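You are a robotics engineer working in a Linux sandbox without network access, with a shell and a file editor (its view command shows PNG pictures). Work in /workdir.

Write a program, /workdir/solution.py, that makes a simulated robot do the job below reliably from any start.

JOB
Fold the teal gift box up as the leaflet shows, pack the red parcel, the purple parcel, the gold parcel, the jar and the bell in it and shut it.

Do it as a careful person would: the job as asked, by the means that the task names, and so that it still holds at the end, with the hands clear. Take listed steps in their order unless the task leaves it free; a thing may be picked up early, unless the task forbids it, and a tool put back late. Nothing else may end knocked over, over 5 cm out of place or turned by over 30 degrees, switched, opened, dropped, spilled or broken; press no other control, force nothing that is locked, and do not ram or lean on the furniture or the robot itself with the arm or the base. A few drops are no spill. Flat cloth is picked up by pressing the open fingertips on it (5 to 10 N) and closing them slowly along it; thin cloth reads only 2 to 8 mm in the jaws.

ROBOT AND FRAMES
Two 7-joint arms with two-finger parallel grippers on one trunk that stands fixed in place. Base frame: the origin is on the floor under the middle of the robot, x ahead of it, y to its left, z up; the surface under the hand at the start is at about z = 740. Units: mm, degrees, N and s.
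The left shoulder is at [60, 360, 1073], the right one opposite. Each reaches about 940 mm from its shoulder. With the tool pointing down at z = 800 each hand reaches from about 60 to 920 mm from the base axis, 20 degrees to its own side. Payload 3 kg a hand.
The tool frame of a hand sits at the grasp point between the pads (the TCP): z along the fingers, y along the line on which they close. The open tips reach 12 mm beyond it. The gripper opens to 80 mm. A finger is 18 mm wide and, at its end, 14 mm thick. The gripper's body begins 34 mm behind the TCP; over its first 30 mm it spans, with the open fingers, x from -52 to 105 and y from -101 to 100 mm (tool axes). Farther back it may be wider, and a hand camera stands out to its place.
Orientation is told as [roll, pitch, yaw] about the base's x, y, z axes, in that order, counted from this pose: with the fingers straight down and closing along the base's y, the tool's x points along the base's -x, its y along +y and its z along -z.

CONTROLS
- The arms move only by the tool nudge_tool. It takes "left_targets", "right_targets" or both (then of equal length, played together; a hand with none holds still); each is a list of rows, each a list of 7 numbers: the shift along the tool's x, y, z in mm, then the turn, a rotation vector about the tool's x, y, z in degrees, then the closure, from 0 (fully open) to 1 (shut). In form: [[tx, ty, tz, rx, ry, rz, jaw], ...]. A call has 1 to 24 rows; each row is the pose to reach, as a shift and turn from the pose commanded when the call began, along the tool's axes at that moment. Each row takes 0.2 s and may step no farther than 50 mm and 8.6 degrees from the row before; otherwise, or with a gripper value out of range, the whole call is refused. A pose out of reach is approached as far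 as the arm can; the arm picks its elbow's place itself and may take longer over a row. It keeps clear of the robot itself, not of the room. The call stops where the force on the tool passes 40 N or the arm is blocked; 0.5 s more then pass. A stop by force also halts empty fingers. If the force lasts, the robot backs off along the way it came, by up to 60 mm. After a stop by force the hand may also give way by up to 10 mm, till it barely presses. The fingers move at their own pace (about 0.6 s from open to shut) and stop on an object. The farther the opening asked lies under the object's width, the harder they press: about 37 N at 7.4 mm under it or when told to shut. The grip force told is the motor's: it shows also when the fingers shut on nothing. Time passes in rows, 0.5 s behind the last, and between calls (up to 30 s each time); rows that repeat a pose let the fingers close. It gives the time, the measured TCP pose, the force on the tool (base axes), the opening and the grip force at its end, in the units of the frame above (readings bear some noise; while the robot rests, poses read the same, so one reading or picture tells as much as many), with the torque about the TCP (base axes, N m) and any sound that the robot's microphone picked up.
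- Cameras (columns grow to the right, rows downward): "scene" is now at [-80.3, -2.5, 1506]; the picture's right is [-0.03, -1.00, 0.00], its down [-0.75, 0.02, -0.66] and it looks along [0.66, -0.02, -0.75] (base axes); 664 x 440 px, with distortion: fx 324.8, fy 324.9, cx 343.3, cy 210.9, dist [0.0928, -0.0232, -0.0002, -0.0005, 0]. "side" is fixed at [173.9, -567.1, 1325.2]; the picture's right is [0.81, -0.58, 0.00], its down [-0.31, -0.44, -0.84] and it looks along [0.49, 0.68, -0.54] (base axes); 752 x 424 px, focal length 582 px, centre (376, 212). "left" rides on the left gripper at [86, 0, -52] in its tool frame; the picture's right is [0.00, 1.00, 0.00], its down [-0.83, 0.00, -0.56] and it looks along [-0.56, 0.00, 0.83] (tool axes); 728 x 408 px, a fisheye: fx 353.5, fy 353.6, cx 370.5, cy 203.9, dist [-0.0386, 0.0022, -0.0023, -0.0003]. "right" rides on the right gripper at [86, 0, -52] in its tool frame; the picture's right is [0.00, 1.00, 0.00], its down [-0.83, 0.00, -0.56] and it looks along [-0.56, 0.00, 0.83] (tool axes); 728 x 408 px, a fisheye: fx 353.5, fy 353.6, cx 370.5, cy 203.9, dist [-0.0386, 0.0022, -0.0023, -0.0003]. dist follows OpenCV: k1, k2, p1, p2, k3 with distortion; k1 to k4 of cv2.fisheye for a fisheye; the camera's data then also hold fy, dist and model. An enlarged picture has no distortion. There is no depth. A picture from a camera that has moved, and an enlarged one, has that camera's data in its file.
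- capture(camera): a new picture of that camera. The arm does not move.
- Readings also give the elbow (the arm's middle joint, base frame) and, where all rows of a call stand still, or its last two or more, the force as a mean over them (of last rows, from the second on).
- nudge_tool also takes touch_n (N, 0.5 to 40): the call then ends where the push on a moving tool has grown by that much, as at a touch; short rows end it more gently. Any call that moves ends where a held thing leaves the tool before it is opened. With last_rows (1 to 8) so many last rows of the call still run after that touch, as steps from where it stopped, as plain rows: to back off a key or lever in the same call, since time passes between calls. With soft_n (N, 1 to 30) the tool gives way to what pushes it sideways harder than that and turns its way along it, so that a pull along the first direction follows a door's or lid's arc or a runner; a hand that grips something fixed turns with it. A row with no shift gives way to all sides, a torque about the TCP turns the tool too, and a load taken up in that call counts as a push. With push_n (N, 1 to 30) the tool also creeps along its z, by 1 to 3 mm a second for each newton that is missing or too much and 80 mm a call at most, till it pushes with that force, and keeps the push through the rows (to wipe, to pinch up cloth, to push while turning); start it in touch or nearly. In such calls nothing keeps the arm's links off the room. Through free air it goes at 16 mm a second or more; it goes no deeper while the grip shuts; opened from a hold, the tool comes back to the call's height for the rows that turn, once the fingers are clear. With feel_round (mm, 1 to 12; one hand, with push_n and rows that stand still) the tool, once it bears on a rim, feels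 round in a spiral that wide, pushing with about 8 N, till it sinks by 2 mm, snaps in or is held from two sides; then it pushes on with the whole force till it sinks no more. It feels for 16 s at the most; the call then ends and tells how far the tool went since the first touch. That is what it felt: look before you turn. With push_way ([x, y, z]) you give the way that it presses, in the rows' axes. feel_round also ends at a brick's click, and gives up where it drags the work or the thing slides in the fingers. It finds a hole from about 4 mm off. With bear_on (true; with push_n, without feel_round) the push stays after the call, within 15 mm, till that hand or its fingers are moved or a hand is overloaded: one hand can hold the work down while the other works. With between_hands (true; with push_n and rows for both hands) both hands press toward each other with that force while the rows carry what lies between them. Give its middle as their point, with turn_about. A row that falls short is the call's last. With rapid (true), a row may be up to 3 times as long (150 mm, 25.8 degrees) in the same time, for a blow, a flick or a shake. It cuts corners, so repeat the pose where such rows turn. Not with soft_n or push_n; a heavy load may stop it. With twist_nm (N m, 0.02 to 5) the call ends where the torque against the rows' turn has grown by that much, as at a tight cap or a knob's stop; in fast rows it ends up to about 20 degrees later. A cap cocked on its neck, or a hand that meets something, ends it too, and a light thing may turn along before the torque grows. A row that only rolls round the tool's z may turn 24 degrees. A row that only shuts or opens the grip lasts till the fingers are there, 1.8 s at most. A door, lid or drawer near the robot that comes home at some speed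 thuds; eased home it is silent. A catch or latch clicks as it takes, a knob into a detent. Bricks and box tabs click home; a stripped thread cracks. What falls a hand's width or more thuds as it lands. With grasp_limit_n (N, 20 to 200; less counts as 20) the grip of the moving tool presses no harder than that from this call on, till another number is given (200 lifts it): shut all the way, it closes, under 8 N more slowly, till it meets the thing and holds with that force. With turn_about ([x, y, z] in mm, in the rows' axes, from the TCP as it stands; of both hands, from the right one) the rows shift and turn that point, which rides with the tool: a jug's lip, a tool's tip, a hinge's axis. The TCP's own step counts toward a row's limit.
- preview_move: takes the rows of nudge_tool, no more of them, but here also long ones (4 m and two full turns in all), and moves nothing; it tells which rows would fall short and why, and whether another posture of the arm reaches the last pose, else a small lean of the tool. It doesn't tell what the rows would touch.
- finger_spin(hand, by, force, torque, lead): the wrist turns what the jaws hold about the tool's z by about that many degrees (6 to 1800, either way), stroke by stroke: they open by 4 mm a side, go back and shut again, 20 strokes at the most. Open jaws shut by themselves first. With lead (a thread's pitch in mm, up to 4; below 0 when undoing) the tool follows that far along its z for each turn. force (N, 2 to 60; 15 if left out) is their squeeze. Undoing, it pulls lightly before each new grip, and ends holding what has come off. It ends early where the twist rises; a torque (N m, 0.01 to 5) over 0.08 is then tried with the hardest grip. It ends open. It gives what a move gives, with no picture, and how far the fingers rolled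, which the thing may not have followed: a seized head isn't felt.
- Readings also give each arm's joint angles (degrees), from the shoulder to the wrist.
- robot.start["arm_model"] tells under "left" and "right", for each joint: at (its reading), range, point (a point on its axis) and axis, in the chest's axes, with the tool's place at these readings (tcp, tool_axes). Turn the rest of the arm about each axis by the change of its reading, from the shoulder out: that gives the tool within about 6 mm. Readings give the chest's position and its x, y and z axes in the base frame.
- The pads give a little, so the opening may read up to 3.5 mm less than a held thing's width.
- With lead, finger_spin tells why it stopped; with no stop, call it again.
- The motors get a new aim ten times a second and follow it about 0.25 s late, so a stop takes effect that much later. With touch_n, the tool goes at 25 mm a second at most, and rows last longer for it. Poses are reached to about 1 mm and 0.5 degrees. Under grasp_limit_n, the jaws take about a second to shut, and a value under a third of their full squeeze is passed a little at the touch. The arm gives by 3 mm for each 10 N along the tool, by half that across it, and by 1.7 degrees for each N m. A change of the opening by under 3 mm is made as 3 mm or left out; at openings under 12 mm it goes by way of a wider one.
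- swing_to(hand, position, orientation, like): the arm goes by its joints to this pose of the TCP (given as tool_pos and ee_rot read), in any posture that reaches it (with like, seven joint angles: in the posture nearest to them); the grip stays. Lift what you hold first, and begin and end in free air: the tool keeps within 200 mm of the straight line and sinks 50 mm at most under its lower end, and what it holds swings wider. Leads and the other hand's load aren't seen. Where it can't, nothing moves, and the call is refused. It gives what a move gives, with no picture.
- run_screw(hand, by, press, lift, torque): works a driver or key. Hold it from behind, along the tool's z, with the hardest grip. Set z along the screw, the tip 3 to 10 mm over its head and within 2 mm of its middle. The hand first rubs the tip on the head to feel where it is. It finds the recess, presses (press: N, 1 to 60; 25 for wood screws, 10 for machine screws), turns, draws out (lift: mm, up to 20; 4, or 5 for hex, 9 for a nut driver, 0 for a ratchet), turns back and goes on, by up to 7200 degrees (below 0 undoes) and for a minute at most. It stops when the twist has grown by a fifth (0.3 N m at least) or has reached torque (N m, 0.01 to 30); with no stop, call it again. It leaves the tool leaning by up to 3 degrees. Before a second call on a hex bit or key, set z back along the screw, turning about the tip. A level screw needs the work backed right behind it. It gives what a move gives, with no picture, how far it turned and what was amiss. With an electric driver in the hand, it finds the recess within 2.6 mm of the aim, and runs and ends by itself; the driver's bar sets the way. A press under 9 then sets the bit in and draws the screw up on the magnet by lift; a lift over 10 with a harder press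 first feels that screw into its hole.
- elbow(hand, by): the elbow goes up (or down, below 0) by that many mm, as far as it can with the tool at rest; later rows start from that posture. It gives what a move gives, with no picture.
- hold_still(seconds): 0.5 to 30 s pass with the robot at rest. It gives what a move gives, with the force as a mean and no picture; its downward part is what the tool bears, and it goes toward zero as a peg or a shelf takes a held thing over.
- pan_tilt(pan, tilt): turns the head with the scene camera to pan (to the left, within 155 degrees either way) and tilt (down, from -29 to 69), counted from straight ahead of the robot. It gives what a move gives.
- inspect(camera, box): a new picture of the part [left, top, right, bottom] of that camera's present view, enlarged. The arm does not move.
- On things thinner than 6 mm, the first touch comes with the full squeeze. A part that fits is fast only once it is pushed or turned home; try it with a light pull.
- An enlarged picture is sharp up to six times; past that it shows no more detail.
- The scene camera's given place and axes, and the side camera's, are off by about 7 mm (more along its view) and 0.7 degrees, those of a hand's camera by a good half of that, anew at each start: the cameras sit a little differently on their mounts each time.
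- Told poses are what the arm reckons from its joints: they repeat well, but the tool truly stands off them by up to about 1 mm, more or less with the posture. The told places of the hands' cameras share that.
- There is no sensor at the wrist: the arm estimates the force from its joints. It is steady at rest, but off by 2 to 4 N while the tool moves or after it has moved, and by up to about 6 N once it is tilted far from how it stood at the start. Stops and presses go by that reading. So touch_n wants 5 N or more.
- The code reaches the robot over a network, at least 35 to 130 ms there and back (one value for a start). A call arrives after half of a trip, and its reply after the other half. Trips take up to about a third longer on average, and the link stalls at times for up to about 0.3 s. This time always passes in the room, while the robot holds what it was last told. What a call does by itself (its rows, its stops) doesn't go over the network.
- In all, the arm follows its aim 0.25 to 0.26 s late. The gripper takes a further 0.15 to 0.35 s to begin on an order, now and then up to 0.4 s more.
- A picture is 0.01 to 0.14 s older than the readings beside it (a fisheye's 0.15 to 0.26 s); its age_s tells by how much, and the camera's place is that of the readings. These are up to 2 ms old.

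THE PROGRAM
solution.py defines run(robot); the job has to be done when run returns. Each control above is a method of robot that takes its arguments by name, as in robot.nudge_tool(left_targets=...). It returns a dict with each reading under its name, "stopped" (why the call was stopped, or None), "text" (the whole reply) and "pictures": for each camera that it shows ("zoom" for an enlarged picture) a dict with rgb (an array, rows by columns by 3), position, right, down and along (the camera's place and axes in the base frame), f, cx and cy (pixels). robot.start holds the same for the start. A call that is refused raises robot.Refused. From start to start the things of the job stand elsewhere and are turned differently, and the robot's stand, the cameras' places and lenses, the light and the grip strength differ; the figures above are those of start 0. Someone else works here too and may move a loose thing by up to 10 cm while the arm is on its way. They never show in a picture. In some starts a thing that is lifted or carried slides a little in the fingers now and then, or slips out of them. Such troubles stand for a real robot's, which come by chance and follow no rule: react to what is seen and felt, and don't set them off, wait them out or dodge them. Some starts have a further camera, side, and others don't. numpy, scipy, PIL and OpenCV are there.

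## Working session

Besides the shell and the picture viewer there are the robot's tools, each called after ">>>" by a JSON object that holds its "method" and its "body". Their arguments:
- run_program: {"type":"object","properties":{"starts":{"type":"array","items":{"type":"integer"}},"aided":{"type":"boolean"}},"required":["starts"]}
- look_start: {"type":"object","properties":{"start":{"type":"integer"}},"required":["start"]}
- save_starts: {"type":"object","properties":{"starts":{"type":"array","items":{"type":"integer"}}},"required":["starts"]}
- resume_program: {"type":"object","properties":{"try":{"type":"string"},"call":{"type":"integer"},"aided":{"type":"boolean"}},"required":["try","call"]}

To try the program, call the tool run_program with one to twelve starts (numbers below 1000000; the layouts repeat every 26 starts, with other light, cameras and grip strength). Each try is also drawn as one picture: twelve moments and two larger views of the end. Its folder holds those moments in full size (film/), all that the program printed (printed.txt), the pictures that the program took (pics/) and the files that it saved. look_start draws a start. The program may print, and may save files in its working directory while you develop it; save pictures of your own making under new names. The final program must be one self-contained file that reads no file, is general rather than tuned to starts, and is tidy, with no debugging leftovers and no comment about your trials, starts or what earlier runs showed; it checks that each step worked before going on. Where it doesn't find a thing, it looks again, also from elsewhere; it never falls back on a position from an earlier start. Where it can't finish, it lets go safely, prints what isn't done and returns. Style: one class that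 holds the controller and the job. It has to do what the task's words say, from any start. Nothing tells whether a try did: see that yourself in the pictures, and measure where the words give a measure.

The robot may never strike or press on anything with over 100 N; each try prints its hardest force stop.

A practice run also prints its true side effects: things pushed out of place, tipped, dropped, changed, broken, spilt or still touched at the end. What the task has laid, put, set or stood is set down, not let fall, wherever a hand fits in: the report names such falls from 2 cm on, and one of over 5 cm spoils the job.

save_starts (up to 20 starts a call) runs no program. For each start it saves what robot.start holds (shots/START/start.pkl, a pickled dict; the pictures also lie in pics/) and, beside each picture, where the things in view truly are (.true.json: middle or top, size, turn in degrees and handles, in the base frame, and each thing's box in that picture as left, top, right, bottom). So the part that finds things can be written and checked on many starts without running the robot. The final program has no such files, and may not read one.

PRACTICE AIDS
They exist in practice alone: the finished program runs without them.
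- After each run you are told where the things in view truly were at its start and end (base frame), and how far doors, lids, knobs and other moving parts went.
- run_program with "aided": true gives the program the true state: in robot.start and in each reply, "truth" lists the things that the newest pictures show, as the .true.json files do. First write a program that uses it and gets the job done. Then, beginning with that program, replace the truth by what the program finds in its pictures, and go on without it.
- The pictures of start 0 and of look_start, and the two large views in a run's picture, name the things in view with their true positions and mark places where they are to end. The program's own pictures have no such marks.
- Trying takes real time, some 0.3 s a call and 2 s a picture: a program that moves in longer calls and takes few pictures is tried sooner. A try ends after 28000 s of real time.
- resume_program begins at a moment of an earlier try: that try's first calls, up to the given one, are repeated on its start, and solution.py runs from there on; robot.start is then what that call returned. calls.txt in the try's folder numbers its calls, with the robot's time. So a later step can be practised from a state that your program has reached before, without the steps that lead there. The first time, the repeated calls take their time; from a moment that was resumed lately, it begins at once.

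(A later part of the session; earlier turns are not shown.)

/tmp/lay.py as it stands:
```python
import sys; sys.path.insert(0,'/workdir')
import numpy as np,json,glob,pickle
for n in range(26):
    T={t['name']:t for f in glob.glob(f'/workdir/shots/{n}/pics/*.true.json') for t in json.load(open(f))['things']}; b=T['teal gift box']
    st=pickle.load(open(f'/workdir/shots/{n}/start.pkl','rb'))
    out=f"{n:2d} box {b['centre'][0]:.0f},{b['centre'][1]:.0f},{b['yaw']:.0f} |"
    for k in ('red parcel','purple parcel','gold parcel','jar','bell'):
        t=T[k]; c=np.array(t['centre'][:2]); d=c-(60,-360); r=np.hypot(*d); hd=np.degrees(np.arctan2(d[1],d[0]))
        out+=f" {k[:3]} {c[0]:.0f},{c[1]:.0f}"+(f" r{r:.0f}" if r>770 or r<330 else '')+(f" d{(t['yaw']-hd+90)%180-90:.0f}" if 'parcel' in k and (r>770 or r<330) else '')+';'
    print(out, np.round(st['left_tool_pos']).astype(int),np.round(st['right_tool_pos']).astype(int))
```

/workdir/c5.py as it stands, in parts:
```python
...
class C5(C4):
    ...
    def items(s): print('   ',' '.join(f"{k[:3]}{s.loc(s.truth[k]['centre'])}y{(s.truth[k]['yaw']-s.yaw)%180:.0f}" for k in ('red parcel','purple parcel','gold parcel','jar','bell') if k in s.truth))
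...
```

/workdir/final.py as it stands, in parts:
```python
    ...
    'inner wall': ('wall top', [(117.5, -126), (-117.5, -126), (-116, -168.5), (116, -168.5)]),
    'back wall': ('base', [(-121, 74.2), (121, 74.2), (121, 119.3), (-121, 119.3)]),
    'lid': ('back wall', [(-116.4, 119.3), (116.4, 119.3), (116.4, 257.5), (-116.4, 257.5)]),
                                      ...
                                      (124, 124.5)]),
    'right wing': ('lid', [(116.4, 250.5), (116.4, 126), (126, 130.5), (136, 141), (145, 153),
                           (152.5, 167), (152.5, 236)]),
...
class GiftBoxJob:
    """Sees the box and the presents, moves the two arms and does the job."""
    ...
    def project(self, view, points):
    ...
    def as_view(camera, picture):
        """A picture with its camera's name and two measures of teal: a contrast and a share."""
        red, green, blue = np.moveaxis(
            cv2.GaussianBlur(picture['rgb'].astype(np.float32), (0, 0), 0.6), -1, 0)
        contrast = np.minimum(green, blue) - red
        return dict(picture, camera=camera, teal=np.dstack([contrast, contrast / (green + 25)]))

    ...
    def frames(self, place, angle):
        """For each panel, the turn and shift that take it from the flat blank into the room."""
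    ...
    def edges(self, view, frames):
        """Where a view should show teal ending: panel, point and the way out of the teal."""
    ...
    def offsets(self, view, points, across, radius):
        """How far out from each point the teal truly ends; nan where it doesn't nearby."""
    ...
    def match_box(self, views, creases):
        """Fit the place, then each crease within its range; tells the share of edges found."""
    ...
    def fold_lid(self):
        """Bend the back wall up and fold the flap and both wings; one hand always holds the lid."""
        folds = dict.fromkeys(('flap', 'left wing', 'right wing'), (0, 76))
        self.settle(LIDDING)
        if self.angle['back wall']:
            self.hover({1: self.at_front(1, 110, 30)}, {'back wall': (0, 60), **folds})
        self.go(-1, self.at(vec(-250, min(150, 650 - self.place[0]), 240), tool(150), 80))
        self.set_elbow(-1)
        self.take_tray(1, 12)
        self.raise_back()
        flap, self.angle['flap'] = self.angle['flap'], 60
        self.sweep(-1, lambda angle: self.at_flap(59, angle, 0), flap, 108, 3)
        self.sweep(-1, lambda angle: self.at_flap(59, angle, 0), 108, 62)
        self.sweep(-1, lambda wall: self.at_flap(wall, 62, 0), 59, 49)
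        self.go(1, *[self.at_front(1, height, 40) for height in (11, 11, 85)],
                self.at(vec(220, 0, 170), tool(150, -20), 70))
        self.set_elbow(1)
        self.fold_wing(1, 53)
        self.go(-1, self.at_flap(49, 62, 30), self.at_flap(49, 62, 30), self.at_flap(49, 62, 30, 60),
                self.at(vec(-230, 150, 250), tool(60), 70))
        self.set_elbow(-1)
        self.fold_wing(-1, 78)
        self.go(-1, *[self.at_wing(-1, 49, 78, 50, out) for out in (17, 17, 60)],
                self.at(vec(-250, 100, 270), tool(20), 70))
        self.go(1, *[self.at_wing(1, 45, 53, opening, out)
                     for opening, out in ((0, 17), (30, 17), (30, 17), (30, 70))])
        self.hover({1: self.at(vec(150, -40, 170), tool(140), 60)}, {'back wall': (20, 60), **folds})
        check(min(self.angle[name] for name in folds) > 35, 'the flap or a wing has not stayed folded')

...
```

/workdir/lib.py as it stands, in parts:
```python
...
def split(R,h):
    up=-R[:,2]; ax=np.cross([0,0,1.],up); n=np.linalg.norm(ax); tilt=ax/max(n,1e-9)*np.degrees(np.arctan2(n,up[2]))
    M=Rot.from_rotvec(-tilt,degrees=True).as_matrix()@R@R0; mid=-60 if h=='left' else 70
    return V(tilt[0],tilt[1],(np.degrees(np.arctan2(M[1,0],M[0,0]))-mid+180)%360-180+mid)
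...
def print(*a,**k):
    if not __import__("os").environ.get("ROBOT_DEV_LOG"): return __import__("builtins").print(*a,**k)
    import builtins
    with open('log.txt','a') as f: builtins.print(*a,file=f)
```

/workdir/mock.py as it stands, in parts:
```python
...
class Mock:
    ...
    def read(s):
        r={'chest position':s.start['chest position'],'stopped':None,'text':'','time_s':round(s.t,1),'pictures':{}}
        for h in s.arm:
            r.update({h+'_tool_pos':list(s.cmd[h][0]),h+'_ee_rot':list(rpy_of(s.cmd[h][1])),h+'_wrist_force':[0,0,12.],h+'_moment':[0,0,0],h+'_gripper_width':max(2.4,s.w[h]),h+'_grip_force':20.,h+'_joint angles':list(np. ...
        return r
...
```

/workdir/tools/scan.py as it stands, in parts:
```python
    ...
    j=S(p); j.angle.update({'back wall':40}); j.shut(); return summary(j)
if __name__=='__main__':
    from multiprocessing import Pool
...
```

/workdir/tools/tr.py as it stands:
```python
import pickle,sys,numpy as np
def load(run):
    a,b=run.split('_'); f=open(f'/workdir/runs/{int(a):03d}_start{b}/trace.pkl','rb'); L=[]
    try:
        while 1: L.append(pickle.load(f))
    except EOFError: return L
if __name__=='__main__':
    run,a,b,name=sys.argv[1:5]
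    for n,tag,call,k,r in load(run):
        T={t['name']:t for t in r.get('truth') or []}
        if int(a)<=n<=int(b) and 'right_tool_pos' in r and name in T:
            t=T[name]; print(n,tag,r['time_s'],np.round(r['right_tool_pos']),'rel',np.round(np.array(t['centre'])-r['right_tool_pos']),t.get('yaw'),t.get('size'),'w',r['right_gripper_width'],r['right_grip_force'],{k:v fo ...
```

```bash
cd /workdir && for s in 2 34 5; do echo == $s; grep -n -A14 -m1 ' shut $' runs/076_start$s/log.txt | cut -c1-150; done; ls runs/076_start2 runs/076_start2/film | head -40
```

```text
== 2
71:#431 t645 shut 
72-  #433 look (482 206 -90) d(0 -0 -0) sh0.40 err(-2.6 -2.6 -0.8) 
73-  stay (482 206 -90) margin 92 edge 360
74-  #439 look (484 206 -89) d(0 2 0) sh0.04 err(-2.6 -0.9 -0.5) 
75-  #448 shut? False BW38/40 LID5/0 FL/59
76-  #451 conf (484 203 -89) d(3 0 0) sh0.04 err(-0.0 -0.7 -0.2) 
77-!! shut: the box is not seen well
78-#459 t670 shut 
79-  #463 look (482 206 -90) d(-3 -2 -1) sh0.42 err(-2.6 -2.9 -0.8) 
80-  stay (482 206 -90) margin 92 edge 360
81-  #469 look (484 206 -90) d(0 2 0) sh0.03 err(-2.6 -0.8 -0.5) 
82-  #478 shut? False BW37/40 LID6/0 FL/59
83-  #481 conf (484 203 -89) d(2 0 0) sh0.03 err(-0.3 -0.6 -0.1) 
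84-!! shut: the box is not seen well
85-#489 t703 shut 
== 34
75:#456 t694 shut 
76-  #459 look (543 141 -90) d(0 0 0) sh0.84 err(1.8 -0.3 0.1) 
77-  stay (543 141 -90) margin 111 edge 463
78-  #463 look (542 142 -90) d(-1 -0 0) sh0.02 err(1.0 -0.6 0.2) 
79-  #472 shut? False BW38/39 LID2/0 FL/59
80-  #475 conf (542 143 -90) d(-1 -0 0) sh0.03 err(0.1 -0.5 0.3) 
81-!! shut: the box is not seen well
82-#483 t719 shut 
83-  #488 look (543 141 -90) d(2 1 -0) sh0.70 err(1.8 0.0 0.2) 
84-  stay (543 141 -90) margin 111 edge 463
85-  #492 look (543 143 -90) d(-2 -0 -0) sh0.03 err(0.2 -0.2 0.1) 
86-  #501 shut? False BW38/39 LID3/0 FL/59
87-  #504 conf (543 144 -90) d(-1 -0 -0) sh0.02 err(-0.9 -0.4 0.0) 
88-!! shut: the box is not seen well
89-#512 t751 shut 
== 5
77:#461 t681 shut 
78-  #464 look (505 198 -90) d(0 1 0) sh0.59 err(1.3 1.7 0.2) 
79-  stay (505 198 -90) margin 123 edge 418
80-  #470 look (505 198 -90) d(-0 1 -0) sh0.49 err(1.0 2.3 0.2) 
81-  #475 shut? False BW39/39 LID0/0 FL/59
82-  #478 conf (504 198 -90) d(0 -1 -0) sh0.04 err(1.2 1.0 0.3) 
83-  #488 look (506 198 -90) d(0 1 0) sh0.36 err(0.1 0.9 0.4) LID38/50
84-  #499 look (505 199 -90) d(-1 -1 -0) sh0.47 err(1.0 2.6 0.3) LID70/67
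85-  #516 look (504 199 -91) d(1 -1 -1) sh0.69 err(0.5 1.6 -0.5) 
86-  #521 shut? True BW87/87 LID93/93 FL/86
87-#521 t766 park -1 1
88-!! Done.
89-end #523 t773
runs/076_start2:
calls.txt
film
film.png
full.txt
log.txt
look_102.pkl
look_107.pkl
look_113.pkl
look_116.pkl
look_12.pkl
look_125.pkl
look_131.pkl
look_135.pkl
look_140.pkl
look_16.pkl
look_161.pkl
look_167.pkl
look_173.pkl
look_177.pkl
look_181.pkl
look_19.pkl
look_202.pkl
look_208.pkl
look_214.pkl
look_218.pkl
look_222.pkl
look_229.pkl
look_258.pkl
look_264.pkl
look_269.pkl
look_299.pkl
look_30.pkl
look_304.pkl
look_317.pkl
look_322.pkl
look_33.pkl
look_342.pkl
look_347.pkl
look_367.pkl
```

```bash
cd /workdir && ls runs/076_start2/pics | tail -30 | tr '\n' ' '; tail -30 runs/076_start2/views.txt | tr '\n' ' '; wc -l runs/076_start2/views.txt; ls runs/076_start2/pics/*.png | wc -l; ls tools; cat tools/build.py
```

```text
565_right.json 565_right.png 566_scene.json 566_scene.png 567_zoom.json 567_zoom.png 568_left.json 568_left.png 569_right.json 569_right.png 570_zoom.json 570_zoom.png 571_left.json 571_left.png 572_right.json 572_right.png 575_zoom.json 575_zoom.png 576_left.json 576_left.png 577_right.json 577_right.png 578_scene.json 578_scene.png 579_zoom.json 579_zoom.png 580_left.json 580_left.png 581_right.json 581_right.png 507 508 511 512 513 514 515 516 517 524 525 526 527 530 531 532 533 534 535 536 537 538 539 542 543 544 545 546 547 548 260 runs/076_start2/views.txt
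264
build.py
cl.py
cl2.py
clear.py
dry.py
dry1.py
edge.json
ortho.py
scan.py
scan1.py
summ.py
tr.py
import glob
open('/workdir/final.py','w').write(''.join(open(f).read() for f in sorted(glob.glob('/workdir/src/*.py'))))
```

```bash
cd /workdir && ls runs/076_start2/pics/*.png | head -12 | tr '\n' ' '; head -10 runs/076_start2/views.txt | tr '\n' ' '; sed -n 1,14p runs/076_start2/calls.txt | cut -c1-100; tail -3 runs/076_start2/calls.txt | cut -c1-100
```

```text
runs/076_start2/pics/000_left.png runs/076_start2/pics/000_right.png runs/076_start2/pics/000_scene.png runs/076_start2/pics/000_side.png runs/076_start2/pics/005_scene.png runs/076_start2/pics/006_zoom.png runs/076_start2/pics/008_left.png runs/076_start2/pics/011_left.png runs/076_start2/pics/012_right.png runs/076_start2/pics/014_zoom.png runs/076_start2/pics/015_scene.png runs/076_start2/pics/019_zoom.png 4 5 7 9 10 12 13 16 17 19 1 3.2 s nudge_tool
2 4.5 s swing_to
3 5.7 s swing_to
4 5.8 s capture
5 7.7 s inspect
6 10.4 s nudge_tool
7 10.5 s capture
8 14.7 s nudge_tool
9 14.8 s capture
10 14.9 s capture
11 18.9 s nudge_tool
12 19.0 s inspect
13 19.2 s capture
14 23.0 s nudge_tool
551 770.8 s nudge_tool
552 772.1 s nudge_tool
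553 774.9 s swing_to
```

```bash
cd /workdir && cat > tools/rp.py <<'EOF'
"""Offline replay helpers: load(run, look_n) -> job, views ; draw(job, views) -> image"""
import sys,glob,pickle,os,re
sys.path.insert(0,'/workdir')
import numpy as np, cv2, importlib
import final
from final import *
np.set_printoptions(precision=1,suppress=True,linewidth=200)
def folder(run):
    a,b=run.split('_'); return f'/workdir/runs/{int(a):03d}_start{b}'
class R0:
    start=pickle.load(open(sorted(glob.glob('/workdir/shots/*/start.pkl'))[0],'rb'))
def pics(run):
    d=folder(run); ns=[int(x) for x in open(d+'/views.txt').read().split()]
    ps=[p for p in sorted(glob.glob(d+'/pics/*.png'),key=lambda p:int(os.path.basename(p).split('_')[0])) if not os.path.basename(p).startswith('000')]
    return dict(zip(ns,ps))
def view(run,n,P=None):
    P=P or pics(run); v=pickle.load(open(f'{folder(run)}/view_{n}.pkl','rb'))
    v['rgb']=cv2.imread(P[n])[...,::-1].copy(); return GiftBoxJob.as_view(v['camera'],v)
def load(run,n):
    P=pics(run); j=GiftBoxJob(R0)
    j.place,j.angle,j.mount,creases,truth=pickle.load(open(f'{folder(run)}/look_{n}.pkl','rb'))
    views=[view(run,n,P)]; k=n+1
    while k in P and re.search('left|right',os.path.basename(P[k])): views.append(view(run,k,P)); k+=1
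    return j,views,creases,truth
def draw(j,views,name,scale=1):
    out=[]
    for v in views:
        im=np.ascontiguousarray(v['rgb'][...,::-1]); fr=j.frames(j.place,j.angle)
        idx,p,a=j.edges(v,fr); g=j.offsets(v,p,a,3); px=j.project(v,p)
        for q,x in zip(px,g): cv2.circle(im,tuple(int(c) for c in q),2,(0,255,0) if abs(x)<1.5 else (0,0,255),-1)
        cv2.putText(im,f"{(abs(g)<1.5).sum()}/{len(g)}",(5,20),0,0.7,(255,255,255),2)
        out.append(cv2.resize(im,None,fx=408*scale/im.shape[0],fy=408*scale/im.shape[0],interpolation=cv2.INTER_AREA))
    im=np.hstack(out)
    if name: cv2.imwrite(name,im)
    return im
if __name__=='__main__':
    rows=[]
    for a in sys.argv[1:]:
        run,n=a.split(':'); j,views,creases,truth=load(run,int(n)); sh=j.match_box(views,creases or {}); print(a,sh,j.place,{k:round(v) for k,v in j.angle.items() if k in('back wall','lid','flap','left wing','right wing')})
        rows.append(draw(j,views,None,0.8))
    W=max(r.shape[1] for r in rows); cv2.imwrite('/workdir/view/rp.png',np.vstack([np.pad(r,((0,0),(0,W-r.shape[1]),(0,0))) for r in rows]))
EOF
python tools/rp.py 76_2:451 76_34:475 76_9:507
```

```text
76_2:451 0.1396103896103896 [484.3 203.  -89.2] {'back wall': 38, 'lid': 5, 'flap': 60, 'right wing': 52, 'left wing': 52}
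76_34:475 0.15024232633279483 [542.5 142.9 -89.7] {'back wall': 38, 'lid': 2, 'flap': 60, 'right wing': 52, 'left wing': 52}
76_9:507 0.2698412698412698 [518.  150.6 -90. ] {'back wall': 90, 'lid': 39, 'flap': 60, 'right wing': 52, 'left wing': 52}
```

View /workdir/view/rp.png

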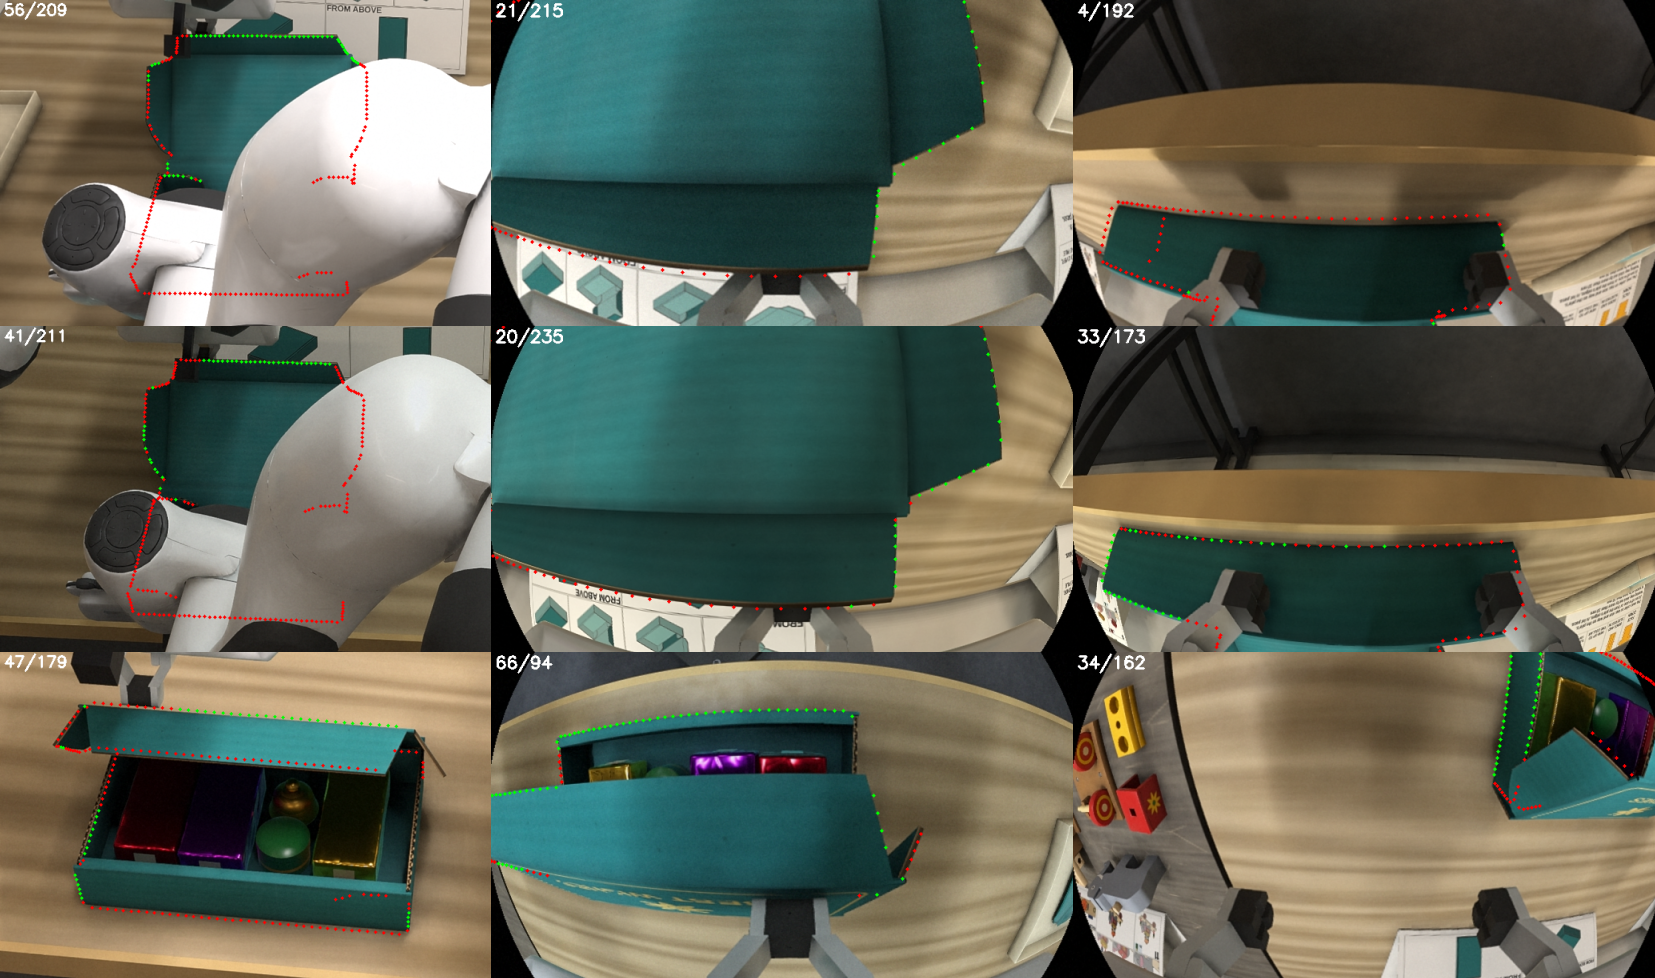

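```bash
cd /workdir && for s in 5 29 33 9 10 38; do echo == $s; grep -E "enter_wings|tip_lid:144" runs/076_start$s/full.txt | sed 's/ q([^)]*)//g; s/ \(RS\|LS\|RB\|LB\|RF\|LF\|WT\|IW\|FW\|FL\)[0-9]*//g' | cut -c1-150 | head -7; done; python tools/tr.py 76_9 505 516 'teal gift box'
```

```text
== 5
#492 t717 tip_lid:1442 R(110 7 120) F(-2 -2 -1) w79.6 g0 RW52 LW52 LID49
#493 t719 tip_lid:1443 L(-201 70 232) F(-0 -0 -2) w79.6 g0 RW52 LID48 BW84
#495 t723 tip_lid:1445 L(-110 7 120) F(-1 -0 -1) w79.6 g0 RW52 LW52 LID47
#496 t725 enter_wings:1452 L(-87 3 117) F(-7 1 -1) w79.9 g1 R(87 4 117) F(4 -2 0) w79.9 g1 LW89 RW97 LID49
#497 t728 enter_wings:1453 L(-110 -20 76) F(-0 -0 -0) w79.6 g1 R(110 -21 76) F(0 -2 3) w79.6 g0 RW88 LW88 LID67
#498 t729 enter_wings:1455 R(137 4 132) F(-1 -2 1) w79.6 g0 LW88 RW88 LID67
== 29
#466 t696 tip_lid:1442 R(110 8 120) F(-0 2 -0) w79.6 g0 RW52 LW52 LID46
#467 t698 tip_lid:1443 L(-201 70 232) F(1 2 -0) w79.8 g0 RW52 LID46 BW85
#468 t701 tip_lid:1445 L(-110 8 121) F(-2 2 3) w79.8 g0 LW52 RW52 LID46
#469 t703 enter_wings:1452 L(-86 2 116) F(-7 3 2) w80.0 g1 R(87 3 116) F(5 2 0) w80.0 g2 LW92 RW98 LID47
#470 t706 enter_wings:1453 L(-110 -21 76) F(-1 2 5) w80.0 g0 R(110 -20 76) F(0 2 1) w79.6 g0 RW89 LW88 LID66
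#471 t707 enter_wings:1455 R(136 4 132) F(-1 1 -1) w79.6 g0 LW88 RW89 LID67
== 33
#571 t841 tip_lid:1442 R(110 7 121) F(1 1 2) w80.0 g0 RW52 LW51 LID50
#572 t844 tip_lid:1443 L(-201 70 233) F(1 -1 -1) w79.8 g0 RW52 LID50 BW83
#573 t846 tip_lid:1445 L(-110 8 121) F(-1 2 1) w80.0 g0 RW52 LW51 LID49
#574 t848 enter_wings:1452 L(-91 5 119) F(-13 3 2) w80.0 g0 R(91 7 118) F(15 2 7) w80.0 g0 RW88 LW88 LID50
#575 t851 enter_wings:1453 L(-110 -20 76) F(2 3 2) w80.0 g0 R(110 -21 76) F(1 3 4) w80.0 g0 LW88 RW88 LID67
#576 t852 enter_wings:1455 R(137 4 132) F(1 2 0) w80.0 g0 LW88 RW88 LID67
== 9
#511 t730 tip_lid:1442 R(110 8 121) F(1 3 -0) w79.6 g0 RW52 LW52 LID49
#512 t732 tip_lid:1443 L(-200 70 232) F(2 0 0) w80.1 g0 RW52 LID49 BW84
#513 t735 tip_lid:1445 L(-110 7 120) F(1 1 0) w80.1 g0 LW52 RW52 LID48
#514 t737 enter_wings:1452 L(-88 4 117) F(-10 1 5) w80.1 g0 R(88 4 118) F(10 1 3) w80.1 g1 LW84 RW98 LID49
#515 t738 enter_wings:1453 L(-90 -3 114) F(0 0 -2) w80.1 g0 R(90 1 118) F(2 1 2) w79.7 g0 LW83 RW103 LID46
  #515 enter_wings:1453 STOP stopped in row 6 (left hand): the force on the tool passed its limit at 43 N (the readings are from after the stop); the 
== 10
#544 t792 tip_lid:1442 R(110 7 121) F(2 3 -1) w80.0 g0 RW55 LW52 LID47
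#545 t794 tip_lid:1443 L(-200 69 232) F(0 -1 -2) w79.8 g0 RW53 LID47 BW84
#546 t797 tip_lid:1445 L(-110 7 120) F(-1 0 -0) w80.0 g0 LW52 RW53 LID47
#547 t798 enter_wings:1452 L(-87 3 117) F(-9 1 -1) w80.0 g1 R(87 4 117) F(9 -1 -1) w80.0 g1 LW88 RW99 LID48
#548 t800 enter_wings:1453 L(-89 -3 114) F(-5 -0 -1) w80.0 g1 R(90 -1 112) F(6 1 -4) w80.0 g1 LW86 RW98 LID47
  #548 enter_wings:1453 STOP stopped in row 5 (left hand): the force on the tool passed its limit at 40 N (the readings are from after the stop); the 
== 38
#609 t908 tip_lid:1442 R(110 8 120) F(1 1 -0) w80.0 g0 RW53 LW52 LID49
#610 t910 tip_lid:1443 L(-200 69 232) F(-0 -1 1) w79.9 g0 RW52 LID49 BW83
#611 t913 tip_lid:1445 L(-110 6 120) F(0 1 -0) w80.0 g0 LW52 RW52 LID49
#612 t915 enter_wings:1452 L(-90 3 118) F(-12 2 2) w80.0 g0 R(89 4 117) F(11 1 3) w80.0 g0 LW80 RW98 LID49
#613 t916 enter_wings:1453 L(-92 -4 115) F(-3 -1 1) w80.0 g1 R(90 -1 114) F(0 1 -1) w80.0 g1 LW81 RW100 LID50
  #613 enter_wings:1453 STOP stopped in row 6 (left hand): the force on the tool passed its limit at 45 N (the readings are from after the stop); the 
505 tip_lid:1435 722.9 [430. 202. 778.] rel [ 89. -51. -37.] -90.0 [243.0, 148.0, 3.0] w 79.6 0.1 {'tilt': 0}
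506 tip_lid:1436 726.6 [560. -88. 912.] rel [ -40.  239. -171.] -90.0 [243.0, 148.0, 3.0] w 79.6 0.2 {'tilt': 0}
511 tip_lid:1442 730.3 [526.  41. 861.] rel [  -6.  110. -120.] -90.0 [243.0, 148.0, 3.0] w 79.6 0.1 {'tilt': 0}
512 tip_lid:1443 732.4 [526.  41. 861.] rel [  -6.  110. -120.] -90.0 [243.0, 148.0, 3.0] w 79.6 0.0 {'tilt': 0}
513 tip_lid:1445 735.2 [525.  41. 860.] rel [  -5.  110. -119.] -90.0 [243.0, 148.0, 3.0] w 79.6 0.0 {'tilt': 0}
514 enter_wings:1452 737.0 [522.  63. 858.] rel [  -4.   84. -116.] -90.0 [243.0, 148.0, 3.0] w 80.1 1.0 {'tilt': 0}
515 enter_wings:1453 738.5 [519.  60. 858.] rel [ -25.   86. -116.] -90.0 [243.0, 148.0, 3.0] w 79.7 0.3 {'tilt': 0}
516 back_off:606 741.1 [519.  60. 858.] rel [ -26.   95. -116.] -93.0 [243.0, 148.0, 3.0] w 79.7 1.4 {'tilt': 0}
```

```bash
cd /workdir && grep -H "enter_wings" runs/07[0-5]*/full.txt runs/06*/full.txt 2>/dev/null | sed 's/ q([^)]*)//g; s/ \(RS\|LS\|RB\|LB\|RF\|LF\|WT\|IW\|FW\|FL\)[0-9]*//g; s/runs.//; s/.full.txt//' | grep "L(" | cut -c1-160 | head -40
```

```text
075_start4:#355 t567 enter_wings:1274 L(-87 1 116) F(-6 -0 1) w80.0 g0 R(85 3 116) F(7 -2 -0) w80.0 g0 LW94 RW98 LID38
075_start4:#356 t570 enter_wings:1275 L(-111 -21 76) F(-1 1 3) w80.0 g0 R(110 -21 76) F(2 0 -2) w80.0 g0 RW89 LW89 LID65
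075_start4:#395 t630 enter_wings:1274 L(-85 3 117) F(-2 -2 1) w80.0 g0 R(85 2 116) F(2 -0 -2) w79.6 g0 RW88 LW88 LID91
075_start4:#396 t633 enter_wings:1275 L(-111 -21 76) F(-1 -1 1) w80.0 g0 R(110 -20 76) F(2 -1 -1) w79.6 g0 RW88 LW88 LID91
```

```bash
cd /workdir && cat > /tmp/a.py <<'EOF'
import pickle,sys
def tr(run):
    a,b=run.split('_'); f=open(f'/workdir/runs/{int(a):03d}_start{b}/trace.pkl','rb')
    while True:
        try: yield pickle.load(f)
        except EOFError: return
for run in sys.argv[1:]:
    print(run)
    for n,tag,name,k,r in tr(run):
        if tag.split(':')[0] in('tip_lid','enter_wings','tuck_flap') and name=='nudge_tool':
            T={t['name'].replace('teal gift box ',''):t for t in r.get('truth') or []}
            print(' ',n,tag,round(r['time_s'],1),{k:round(T[k]['now'],1) for k in ('back wall','lid','left lid wing','right lid wing','lid flap') if k in T},T.get('teal gift box',{}).get('centre'),T.get('teal gift box',{}).get('yaw'))
EOF
python /tmp/a.py 76_5 76_38 | cut -c1-190; grep -n "def tip_lid" -A22 /tmp/src_075/k_shut.py
```

```text
76_5
  476 tip_lid:1430 700.5 {'back wall': 38.8} [503.0, 199.0, 741.0] -90.0
  477 tip_lid:1431 702.5 {'lid': 0.2, 'left lid wing': 51.6, 'lid flap': 59.1} [503.0, 199.0, 741.0] -90.0
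  485 tip_lid:1433 705.1 {'lid': 0.1, 'left lid wing': 51.6, 'lid flap': 59.1} [504.0, 199.0, 741.0] -90.0
  486 tip_lid:1435 709.1 {'lid': 60.5, 'left lid wing': 51.6, 'lid flap': 59.2} [505.0, 199.0, 741.0] -90.0
  487 tip_lid:1436 713.0 {'lid': 50.0, 'left lid wing': 51.6, 'right lid wing': 51.9, 'lid flap': 59.1} [505.0, 198.0, 741.0] -90.0
  492 tip_lid:1442 716.7 {'lid': 48.6, 'left lid wing': 51.6, 'right lid wing': 52.1, 'lid flap': 59.0} [505.0, 198.0, 741.0] -90.0
  493 tip_lid:1443 718.9 {'back wall': 83.8, 'lid': 48.1, 'right lid wing': 52.1, 'lid flap': 59.0} [505.0, 198.0, 741.0] -90.0
  495 tip_lid:1445 723.0 {'lid': 47.0, 'left lid wing': 51.8, 'right lid wing': 52.1, 'lid flap': 59.0} [505.0, 198.0, 741.0] -90.0
  496 enter_wings:1452 724.8 {'lid': 48.7, 'left lid wing': 88.6, 'right lid wing': 96.7, 'lid flap': 59.0} [503.0, 196.0, 742.0] -89.0
  497 enter_wings:1453 727.6 {'lid': 66.8, 'left lid wing': 88.4, 'right lid wing': 87.9} [502.0, 200.0, 741.0] -90.0
  498 enter_wings:1455 728.9 {'lid': 66.8, 'left lid wing': 88.3, 'right lid wing': 87.9, 'lid flap': 58.9} [502.0, 200.0, 741.0] -90.0
  502 tuck_flap:1481 732.0 {'lid': 66.8, 'left lid wing': 88.1, 'lid flap': 58.9} [502.0, 200.0, 741.0] -90.0
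  503 tuck_flap:1483 734.2 {'lid': 66.9, 'left lid wing': 88.0, 'lid flap': 58.9} [502.0, 200.0, 741.0] -90.0
  504 tuck_flap:1485 738.1 {'lid': 66.9, 'right lid wing': 87.8, 'lid flap': 58.9} [502.0, 200.0, 741.0] -90.0
  506 tuck_flap:1487 743.8 {'back wall': 90.5, 'lid': 66.8, 'right lid wing': 87.7, 'lid flap': 58.9} [502.0, 200.0, 741.0] -90.0
  507 tuck_flap:1488 745.7 {'back wall': 90.5, 'lid': 68.0, 'right lid wing': 87.7, 'lid flap': 116.6} [504.0, 200.0, 741.0] -90.0
  508 tuck_flap:1490 747.1 {'back wall': 90.5, 'lid': 78.4, 'right lid wing': 87.7, 'lid flap': 112.2} [504.0, 200.0, 741.0] -90.0
  509 tuck_flap:1491 748.7 {'back wall': 90.3, 'lid': 79.0, 'right lid wing': 87.6, 'lid flap': 96.3} [502.0, 199.0, 741.0] -90.0
  510 tuck_flap:1492 752.3 {'back wall': 90.1, 'lid': 79.1, 'right lid wing': 87.6, 'lid flap': 96.1} [502.0, 199.0, 741.0] -90.0
  511 tuck_flap:1493 753.9 {'back wall': 87.2, 'lid': 92.9, 'right lid wing': 87.6, 'lid flap': 86.6} [502.0, 199.0, 741.0] -90.0
  513 tuck_flap:1495 759.8 {'left lid wing': 87.6, 'right lid wing': 87.6, 'lid flap': 86.4} [502.0, 199.0, 741.0] -90.0
76_38
  593 tip_lid:1430 890.6 {'back wall': 38.5} [519.0, 261.0, 741.0] -90.0
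  594 tip_lid:1431 892.6 {'lid': 0.1, 'left lid wing': 51.6, 'lid flap': 59.6} [519.0, 261.0, 741.0] -90.0
  602 tip_lid:1433 895.7 {'lid': 0.1, 'left lid wing': 51.6, 'lid flap': 59.6} [519.0, 261.0, 741.0] -90.0
  603 tip_lid:1435 899.6 {'lid': 61.4, 'left lid wing': 51.6, 'lid flap': 59.7} [519.0, 261.0, 741.0] -90.0
  604 tip_lid:1436 903.4 {'lid': 51.3, 'left lid wing': 51.6, 'right lid wing': 51.8, 'lid flap': 59.6} [519.0, 260.0, 741.0] -90.0
  609 tip_lid:1442 907.5 {'lid': 49.4, 'left lid wing': 51.6, 'right lid wing': 53.1, 'lid flap': 59.6} [519.0, 261.0, 741.0] -90.0
  610 tip_lid:1443 909.9 {'back wall': 82.9, 'lid': 48.8, 'right lid wing': 52.0, 'lid flap': 59.6} [519.0, 261.0, 741.0] -90.0
  611 tip_lid:1445 912.8 {'lid': 48.6, 'left lid wing': 51.6, 'right lid wing': 51.9, 'lid flap': 59.6} [519.0, 261.0, 741.0] -90.0
  612 enter_wings:1452 914.6 {'lid': 49.3, 'left lid wing': 80.4, 'right lid wing': 98.1, 'lid flap': 59.6} [517.0, 257.0, 741.0] -89.0
  613 enter_wings:1453 916.4 {'lid': 49.6, 'left lid wing': 80.9, 'right lid wing': 100.3, 'lid flap': 59.6} [504.0, 257.0, 741.0] -91.0
16:    def tip_lid(self):
17-        """Push the lid over with the left hand; the right is a stop in front of the tray."""
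18-        def stop(out, height=30):
19-            return self.at(vec(-20, FRONT_V - 1.5 - out, height), turn(U, 22) @ tool(90), 80, V, 8.5)
20-
21-        def push(slope, out=0):
22-            hinge, along, normal = self.lid_frame(min(slope, 90), slope)
23-            return self.at(hinge + 127 * along - 30 * U - (1.5 + out + max(12 * sin(55 - slope), 0)) * normal,
24-                           turn(U, -35) @ tool(0, -15), 80, V, 40)
25-
26-        self.hover(lambda: {1: self.at(vec(150, -130, 140), tool(130), 80),
27-                            -1: self.at(vec(-190, 150, 280), tool(0, -15), 80)},
28-                   {'back wall': (20, 95), 'lid': (-5, 45)})
29-        start = self.angle['back wall'] + self.angle['lid']
30-        self.go(1, stop(25, 100), stop(15), stop(1))
31-        self.go(-1, raised(push(start, 20), 90), push(start, 20), push(start, 5),
32-                *[push(slope) for slope in np.linspace(start, 130, int((130 - start) / 6) + 2)])
33-        self.go(1, stop(12), stop(35, 45), self.at(vec(230, -110, 100), tool(100), 80),
34-                *[self.at(vec(240, 40, 160), tool(90), 80)] * 2)
35-        held = push(129, 12), raised(push(129, 15), 40)
36-        self.angle.update({'back wall': 90, 'lid': 40})
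37-        self.look({'lid': (30, 50)})
38-        self.go(1, *[self.at_corner(1, 129, 52, out, lift) for out, lift in CORNER_APPROACH])
```

```bash
cd /workdir && cut -c1-170 runs/076_start27/log.txt | sed 's/  */ /g' | head -60; python /tmp/lay.py | cut -c1-200
```

```text
#0 t0 prepare 
#11 t14 lift_side -1
 #14 look (666 306 4) d(-1 0 -0) sh0.84 err(-0.9 0.2 -0.2) 
 place (527 312 -90) margin 12 edge 467
 #19 look (666 306 4) d(0 -0 0) sh0.53 err(-0.5 0.2 -0.1) LS-0/0
#20 t28 rock -1 -1
 #22 conf (667 306 4) d(0 -0 0) sh0.40 err(-0.4 0.2 -0.1) 
 #33 look (672 306 4) d(-3 -0 0) sh0.54 err(-0.5 0.5 0.3) LS17/16
#34 t52 prise -1 -1
 #36 conf (671 306 4) d(-0 -0 -0) sh0.36 err(-0.6 0.3 0.2) 
 #46 look (648 305 5) d(-6 0 0) sh0.47 err(-0.2 -0.1 -0.5) LS63/62
#47 t66 lift_side 1
 #50 look (648 305 4) d(-0 -0 -0) sh0.74 err(-0.4 -0.4 -0.6) 
 place (527 312 -90) margin 12 edge 467
 #55 look (648 305 5) d(0 0 0) sh0.44 err(-0.3 -0.2 -0.5) LS63/62
 #59 conf (648 305 5) d(0 -0 0) sh0.38 err(-0.3 -0.2 -0.5) 
 #69 look (526 311 -90) d(-4 -1 0) sh0.64 err(-2.1 -0.8 -0.6) 
 stay (526 311 -90) margin 11 edge 467
 #74 look (525 311 -90) d(0 -1 0) sh0.50 err(-1.8 -1.7 -0.6) RS-1/1
#76 t114 rock 1 1
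 #78 conf (526 311 -90) d(-0 0 -0) sh0.40 err(-2.2 -1.3 -0.6) 
!! rock: the side's edge has slipped off the finger
 #92 look (526 320 -90) d(-1 1 -0) sh0.49 err(-1.7 -1.6 -0.7) RS8/11
#94 t142 rock 1 1
 #96 conf (527 320 -90) d(-0 0 -0) sh0.42 err(-1.8 -1.2 -0.8) 
 #104 rock:846 STOP short by 3.0 mm and 3.0 degrees)
 #106 rock:849 STOP short by 3.0 mm and 4.0 degrees)
!! rock: a pose is out of reach
 #107 back_off:606 STOP stopped in row 2 (right hand): the force on the tool passed its limit at 40 N (the readings are from after the stop); the commanded pose is 
 #109 look (532 333 -90) d(-13 6 -0) sh0.50 err(-2.8 -2.0 0.2) RS18/21
#111 t166 prise 1 1
 #113 conf (532 333 -90) d(-0 0 0) sh0.45 err(-2.8 -1.6 0.2) 
 #119 prise:875 STOP short by 3.0 mm and 4.0 degrees)
 #121 prise:877 STOP short by 6.0 mm and 5.0 degrees)
 #123 look (533 309 -90) d(5 1 -1) sh0.48 err(-2.3 -1.6 -0.5) RS60/61
#125 t180 fold_side 1
 #128 look (534 309 -90) d(-0 0 -0) sh0.72 err(-2.4 -1.1 -0.5) 
 stay (534 309 -90) margin 11 edge 467
 #134 look (533 309 -90) d(1 -1 0) sh0.51 err(-1.9 -1.9 -0.4) RS57/61
 #138 conf (533 309 -90) d(0 0 -0) sh0.39 err(-1.8 -1.5 -0.4) 
 #143 conf (534 309 -91) d(-0 1 -0) sh0.29 err(-1.9 -1.0 -0.5) 
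 #148 push_side:936 STOP stopped in row 4 (left hand): the force on the tool passed its limit at 40 N (the readings are from after the stop); the commanded pose is n
!! fold_side: stopped in row 4 (left hand): the force on the tool passed its limit at 40 N (the readings are from after the stop); the commanded pose is now the measured 
#150 t215 fold_side 1
 #155 look (539 342 -93) d(-34 4 -3) sh0.57 err(-3.1 -1.1 -0.4) 
 place (527 312 -90) margin 13 edge 467
 #164 look (540 340 -93) d(2 1 -0) sh0.46 err(-1.4 -0.5 -0.5) LS61/61
 #167 conf (540 340 -94) d(0 0 -0) sh0.41 err(-1.3 -0.4 -0.6) 
 #177 look (525 311 -90) d(-4 -1 0) sh0.60 err(-2.0 -0.5 0.4) 
 stay (525 311 -90) margin 12 edge 467
 #183 look (525 310 -90) d(1 -1 -0) sh0.55 err(-1.4 -1.4 0.3) RS81/79
 #187 conf (525 311 -90) d(-0 0 -0) sh0.39 err(-1.5 -1.0 0.2) 
 #192 conf (525 310 -90) d(-0 1 -0) sh0.28 err(-1.5 -0.5 0.1) 
 #209 look (527 317 -90) d(-6 2 -0) sh0.52 err(-0.8 -1.3 0.2) RS79/80 RF92/88 RB89/90
!! fold_side: the right side or one of its ears has sprung back
#213 t311 fold_side 1
 #217 look (527 317 -90) d(-1 1 0) sh0.62 err(-1.4 -0.5 0.4) 
 stay (527 317 -90) margin 13 edge 467
 #223 look (527 317 -90) d(0 -0 -0) sh0.55 err(-1.1 -1.0 0.3) RS79/80 RF92/88 RB89/90
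 #227 conf (527 317 -90) d(0 -0 -0) sh0.38 err(-0.8 -1.0 0.1) 
 0 box 568,123,4 | red 501,-100; pur 614,-102; gol 708,-207; jar 551,-200; bel 725,-69; [646 238 988] [ 641 -282 1008]
 1 box 667,306,4 | red 556,25; pur 682,33; gol 867,-4 r882 d4; jar 763,-117; bel 545,-74; [ 540  388 1021] [ 596 -171 1032]
 2 box 532,159,18 | red 470,-79; pur 808,-160 r774 d20; gol 656,-165; jar 466,-269; bel 437,-186; [ 634  207 1051] [ 547 -226 1007]
 3 box 545,219,3 | red 388,-72; pur 519,-70; gol 682,-67; jar 721,-166; bel 488,-191; [506 243 991] [ 489 -217  989]
 4 box 588,320,-1 | red 481,-34; pur 633,-62; gol 603,37; jar 593,-154; bel 761,-71; [ 491  239 1078] [ 519 -184 1042]
 5 box 567,217,20 | red 529,-145; pur 636,-83; gol 775,-158; jar 431,-193; bel 480,-26; [ 572  190 1049] [ 520 -258  985]
 6 box 618,169,3 | red 604,-206; pur 589,-71; gol 847,-56 r844 d37; jar 496,-165; bel 738,-137; [577 193 975] [ 572 -264 1052]
 7 box 666,207,-28 | red 825,-292; pur 653,-138; gol 894,-152 r860 d63; jar 559,-95; bel 614,-244; [ 636  197 1005] [ 611 -268  982]
 8 box 702,175,4 | red 621,-204; pur 520,-185; gol 752,-160; jar 600,-60; bel 843,-145 r812; [ 591  242 1069] [ 511 -284 1028]
 9 box 598,191,27 | red 555,-41; pur 666,-168; gol 444,-98; jar 757,-212; bel 558,-177; [ 530  272 1048] [ 550 -197 1058]
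10 box 603,225,27 | red 748,-289; pur 605,-95; gol 742,-109; jar 483,-126; bel 486,-238; [ 591  222 1068] [ 633 -236  988]
11 box 643,151,8 | red 519,-153; pur 649,-58; gol 903,-130 r874 d-37; jar 765,-83; bel 681,-208; [ 590  276 1044] [ 558 -228  994]
12 box 601,323,14 | red 496,24; pur 595,-87; gol 774,47 r822 d35; jar 817,-78 r808; bel 698,-48; [593 335 979] [ 574 -162 1069]
13 box 402,179,19 | red 299,-54; pur 625,-159; gol 253,-198 r252 d54; jar 460,-80; bel 456,-173; [ 518  149 1019] [ 469 -324 1026]
14 box 557,154,14 | red 775,-287; pur 591,-122; gol 717,-150; jar 520,-267; bel 820,-150 r788; [ 534  215 1058] [ 552 -303 1062]
15 box 712,212,17 | red 594,-11; pur 690,-199; gol 812,-119 r790 d36; jar 731,-17; bel 603,-94; [ 544  318 1029] [ 540 -241 1035]
16 box 494,215,-5 | red 560,-41; pur 629,-195; gol 670,-65; jar 416,-87; bel 771,-152; [630 215 986] [ 635 -235 1042]
17 box 674,111,7 | red 553,-191; pur 681,-176; gol 566,-303; jar 681,-283; bel 788,-197; [508 123 975] [ 546 -341 1013]
18 box 629,172,28 | red 530,-164; pur 652,-197; gol 758,-132; jar 757,-26 r773; bel 772,-255; [512 236 990] [ 562 -216 1007]
19 box 709,256,23 | red 593,-125; pur 686,-49; gol 787,-179; jar 781,-78 r774; bel 578,6; [ 578  251 1059] [ 612 -205 1024]
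20 box 716,222,-1 | red 679,-84; pur 697,-227; gol 885,-185 r843 d-41; jar 613,-191; bel 778,-214; [ 589  175 1070] [ 606 -277 1021]
21 box 656,169,-29 | red 548,-86; pur 646,-215; gol 792,-71 r787 d11; jar 526,-219; bel 684,-89; [524 246 973] [ 448 -253 1071]
22 box 624,137,13 | red 517,-176; pur 592,-138; gol 789,-227; jar 443,-190; bel 695,-138; [ 562  195 1068] [ 583 -319  973]
23 box 633,214,22 | red 582,-161; pur 603,-67; gol 734,-91; jar 815,-199 r772; bel 481,-179; [ 540  232 1023] [ 595 -211 1044]
24 box 567,182,1 | red 500,-109; pur 672,-56; gol 770,-175; jar 616,-144; bel 605,-213; [ 625  306 1027] [ 574 -233 1003]
25 box 573,236,-13 | red 411,-97; pur 515,-11; gol 564,-154; jar 398,36; bel 708,-40; [ 463  270 1054] [ 569 -204 1035]
```

```bash
cd /workdir && cut -c1-130 runs/076_start27/log.txt | sed 's/  */ /g' | sed -n '61,90p' | grep -v conf; W=200 ./f 76_27 100 106 j;  W=200 ./f 76_27 143 149 j; echo; grep -v conf runs/076_start46/log.txt | cut -c1-110 | sed 's/  */ /g' | head -40
```

```text
 #236 push_side:933 STOP stopped in row 9 (left hand): the force on the tool passed its limit at 40 N (the readings are from afte
!! fold_side: stopped in row 9 (left hand): the force on the tool passed its limit at 40 N (the readings are from after the stop);
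#238 t349 fold_side 1
 #243 look (531 337 -91) d(-20 4 -2) sh0.63 err(-0.7 -0.7 -0.2) 
 place (527 312 -90) margin 12 edge 467
 #249 look (532 336 -92) d(1 1 -0) sh0.51 err(0.0 0.0 -0.5) LS61/61
 #261 look (526 310 -90) d(-3 -1 0) sh0.65 err(-1.3 -0.2 0.4) 
 stay (526 310 -90) margin 12 edge 467
 #267 look (525 310 -90) d(1 -0 -0) sh0.54 err(-0.6 -0.6 0.3) RS78/80 RF92/88 RB90/89
 #285 look (527 317 -90) d(-8 1 -0) sh0.53 err(-1.1 -1.2 -0.1) RS80/80 RF93/88 RB89/89
!! fold_side: the right side or one of its ears has sprung back
#289 t423 park -1 1
!! Not done: fold the right side and its ears; fold the left side and its ears; fold and lock the front wall; fold the back wall, 
end #292 t437
#100 t147 rock:833 R(146 0 14) F(2 -2 9) w50.7 g0 q(21 61 34 84 -40 46 69) RS11 RF0 RB0 FW0 BW0 WT-0 RW0 IW-0 LID-0
#101 t148 rock:837 R(143 -0 14) F(1 0 -1) w43.7 g0 q(21 62 36 83 -42 47 70) RS11 RF0 RB0 FW0 BW-0 WT-0 RW0 IW-0 LID0
#102 t150 rock:839 R(142 1 14) F(8 -5 24) w43.3 g9 q(21 62 36 83 -42 47 69) RS10 RF0 RB0 FW0 BW0 WT-0 RW0 IW-0 LID-0
#103 t156 rock:843 R(142 1 14) F(8 -6 24) w42.5 g16 q(21 62 36 83 -42 47 69) RS10 RF0 RB0 FW0 BW0 WT-0 RW0 IW-0 LID-0
#104 t159 rock:846 R(129 3 27) F(2 1 20) w40.0 g6 q(48 84 24 26 -39 95 60) RS45 RF0 RB0 FW0 BW0 WT-0 RW0 IW-0 LID-0
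 #104 rock:846 STOP short by 3.0 mm and 3.0 degrees)
#105 t162 rock:848 L(-220 -46 310) F(0 -1 0) w79.5 g0 q(-23 -14 -0 138 -0 57 -23) R(129 3 27) F(2 1 19) w39.6 g6 q(48 84 24 26 -39 95 60) RS45 RF0 RB0 FW0 BW0 WT-0 RW0 IW-0 LID-0
#106 t163 rock:849 R(129 3 27) F(-1 2 18) w39.6 g6 q(48 83 23 27 -38 94 60) RS45 RF0 RB0 FW0 BW0 WT-0 RW0 IW-0 LID-0
 #106 rock:849 STOP short by 3.0 mm and 4.0 degrees)
 #143 conf (534 309 -91) d(-0 1 -0) sh0.29 err(-1.9 -1.0 -0.5) 
#147 t208 push_side:933 R(108 -20 40) F(9 -2 4) w0.0 g24 q(23 61 37 79 -42 53 72) RS138 RF-6 LS61 BW0 FW0 LB0 RB-6 LF-0 WT-0
#148 t209 push_side:936 R(100 -17 39) F(1 0 5) w0.0 g24 q(24 62 37 77 -41 54 71) RS142 RF-16 LS61 BW0 FW1 RB-16 LB0 LF-0 WT-0
 #148 push_side:936 STOP row 4 (left hand): the force on the tool passed its limit at 40 N (the readings are from after the stop)
#149 t212 back_off:606 L(-59 11 135) F(1 -0 0) w57.7 g0 q(-78 33 71 138 -37 38 -69) RS142 RF-16 RB-16 FW1 LS61 WT-0 BW0 LB0 IW-0

#0 t0 prepare 
#10 t15 lift_side -1
 #13 look (715 220 -1) d(-0 0 -0) sh0.85 err(-0.5 -1.8 -0.0) 
 place (630 232 -90) margin 18 edge 570
 #17 look (715 220 -1) d(-1 0 0) sh0.48 err(-1.0 -1.8 -0.0) LS1/0
#18 t26 rock -1 -1
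 #31 look (722 221 -1) d(-1 1 0) sh0.49 err(-1.5 -1.3 0.5) LS19/17
#32 t50 prise -1 -1
 #44 look (705 222 0) d(1 1 1) sh0.51 err(-1.3 -1.2 0.2) LS54/54
#45 t65 lift_side 1
 #48 look (706 222 0) d(1 -0 -0) sh0.83 err(0.2 -1.3 0.2) 
 place (630 232 -90) margin 18 edge 570
 #52 look (705 222 0) d(-2 0 -0) sh0.50 err(-1.3 -1.3 0.2) LS54/54
 #65 look (632 224 -89) d(3 1 1) sh0.59 err(0.1 -0.5 -0.0) 
 stay (632 224 -89) margin 11 edge 570
 #70 look (632 224 -89) d(-1 0 0) sh0.43 err(-0.4 -0.5 -0.0) RS-0/1
#73 t110 rock 1 1
!! rock: the side's edge has slipped off the finger
 #89 look (633 227 -89) d(5 1 -0) sh0.49 err(0.5 -1.3 -0.0) RS9/10
#91 t138 rock 1 1
 #102 rock:846 STOP short by 2.0 mm and 3.0 degrees)
 #104 rock:849 STOP short by 3.0 mm and 4.0 degrees)
!! rock: a pose is out of reach
 #105 back_off:606 STOP short by 17.0 mm and 0.0 degrees)
 #107 look (632 237 -89) d(-9 -1 -0) sh0.49 err(0.3 -1.0 -0.2) RS17/20
#109 t168 prise 1 1
 #122 look (634 223 -90) d(-4 2 -1) sh0.48 err(-1.0 -0.7 -0.2) RS53/55
#124 t183 fold_side 1
 #126 look (634 223 -90) d(0 -0 -0) sh0.61 err(-0.9 -0.9 -0.3) 
 stay (634 223 -90) margin 7 edge 570
 #132 look (635 224 -90) d(-1 1 -0) sh0.49 err(-2.1 -0.2 -0.4) RS51/55
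 #152 fold_ear:953 STOP short by 9.0 mm and 0.0 degrees)
!! fold_side: a pose is out of reach
#154 t236 fold_side 1
 #158 look (632 230 -89) d(-5 -3 1) sh0.50 err(0.5 -1.0 -0.2) 
 stay (632 230 -89) margin 12 edge 570
 #164 look (633 232 -89) d(-3 1 -0) sh0.47 err(-2.1 -0.2 -0.3) RS82/85 RF88/88 RB-29/-27
 #177 fold_ear:953 STOP short by 7.0 mm and 0.0 degrees)
!! fold_side: a pose is out of reach
#179 t271 fold_side 1
```

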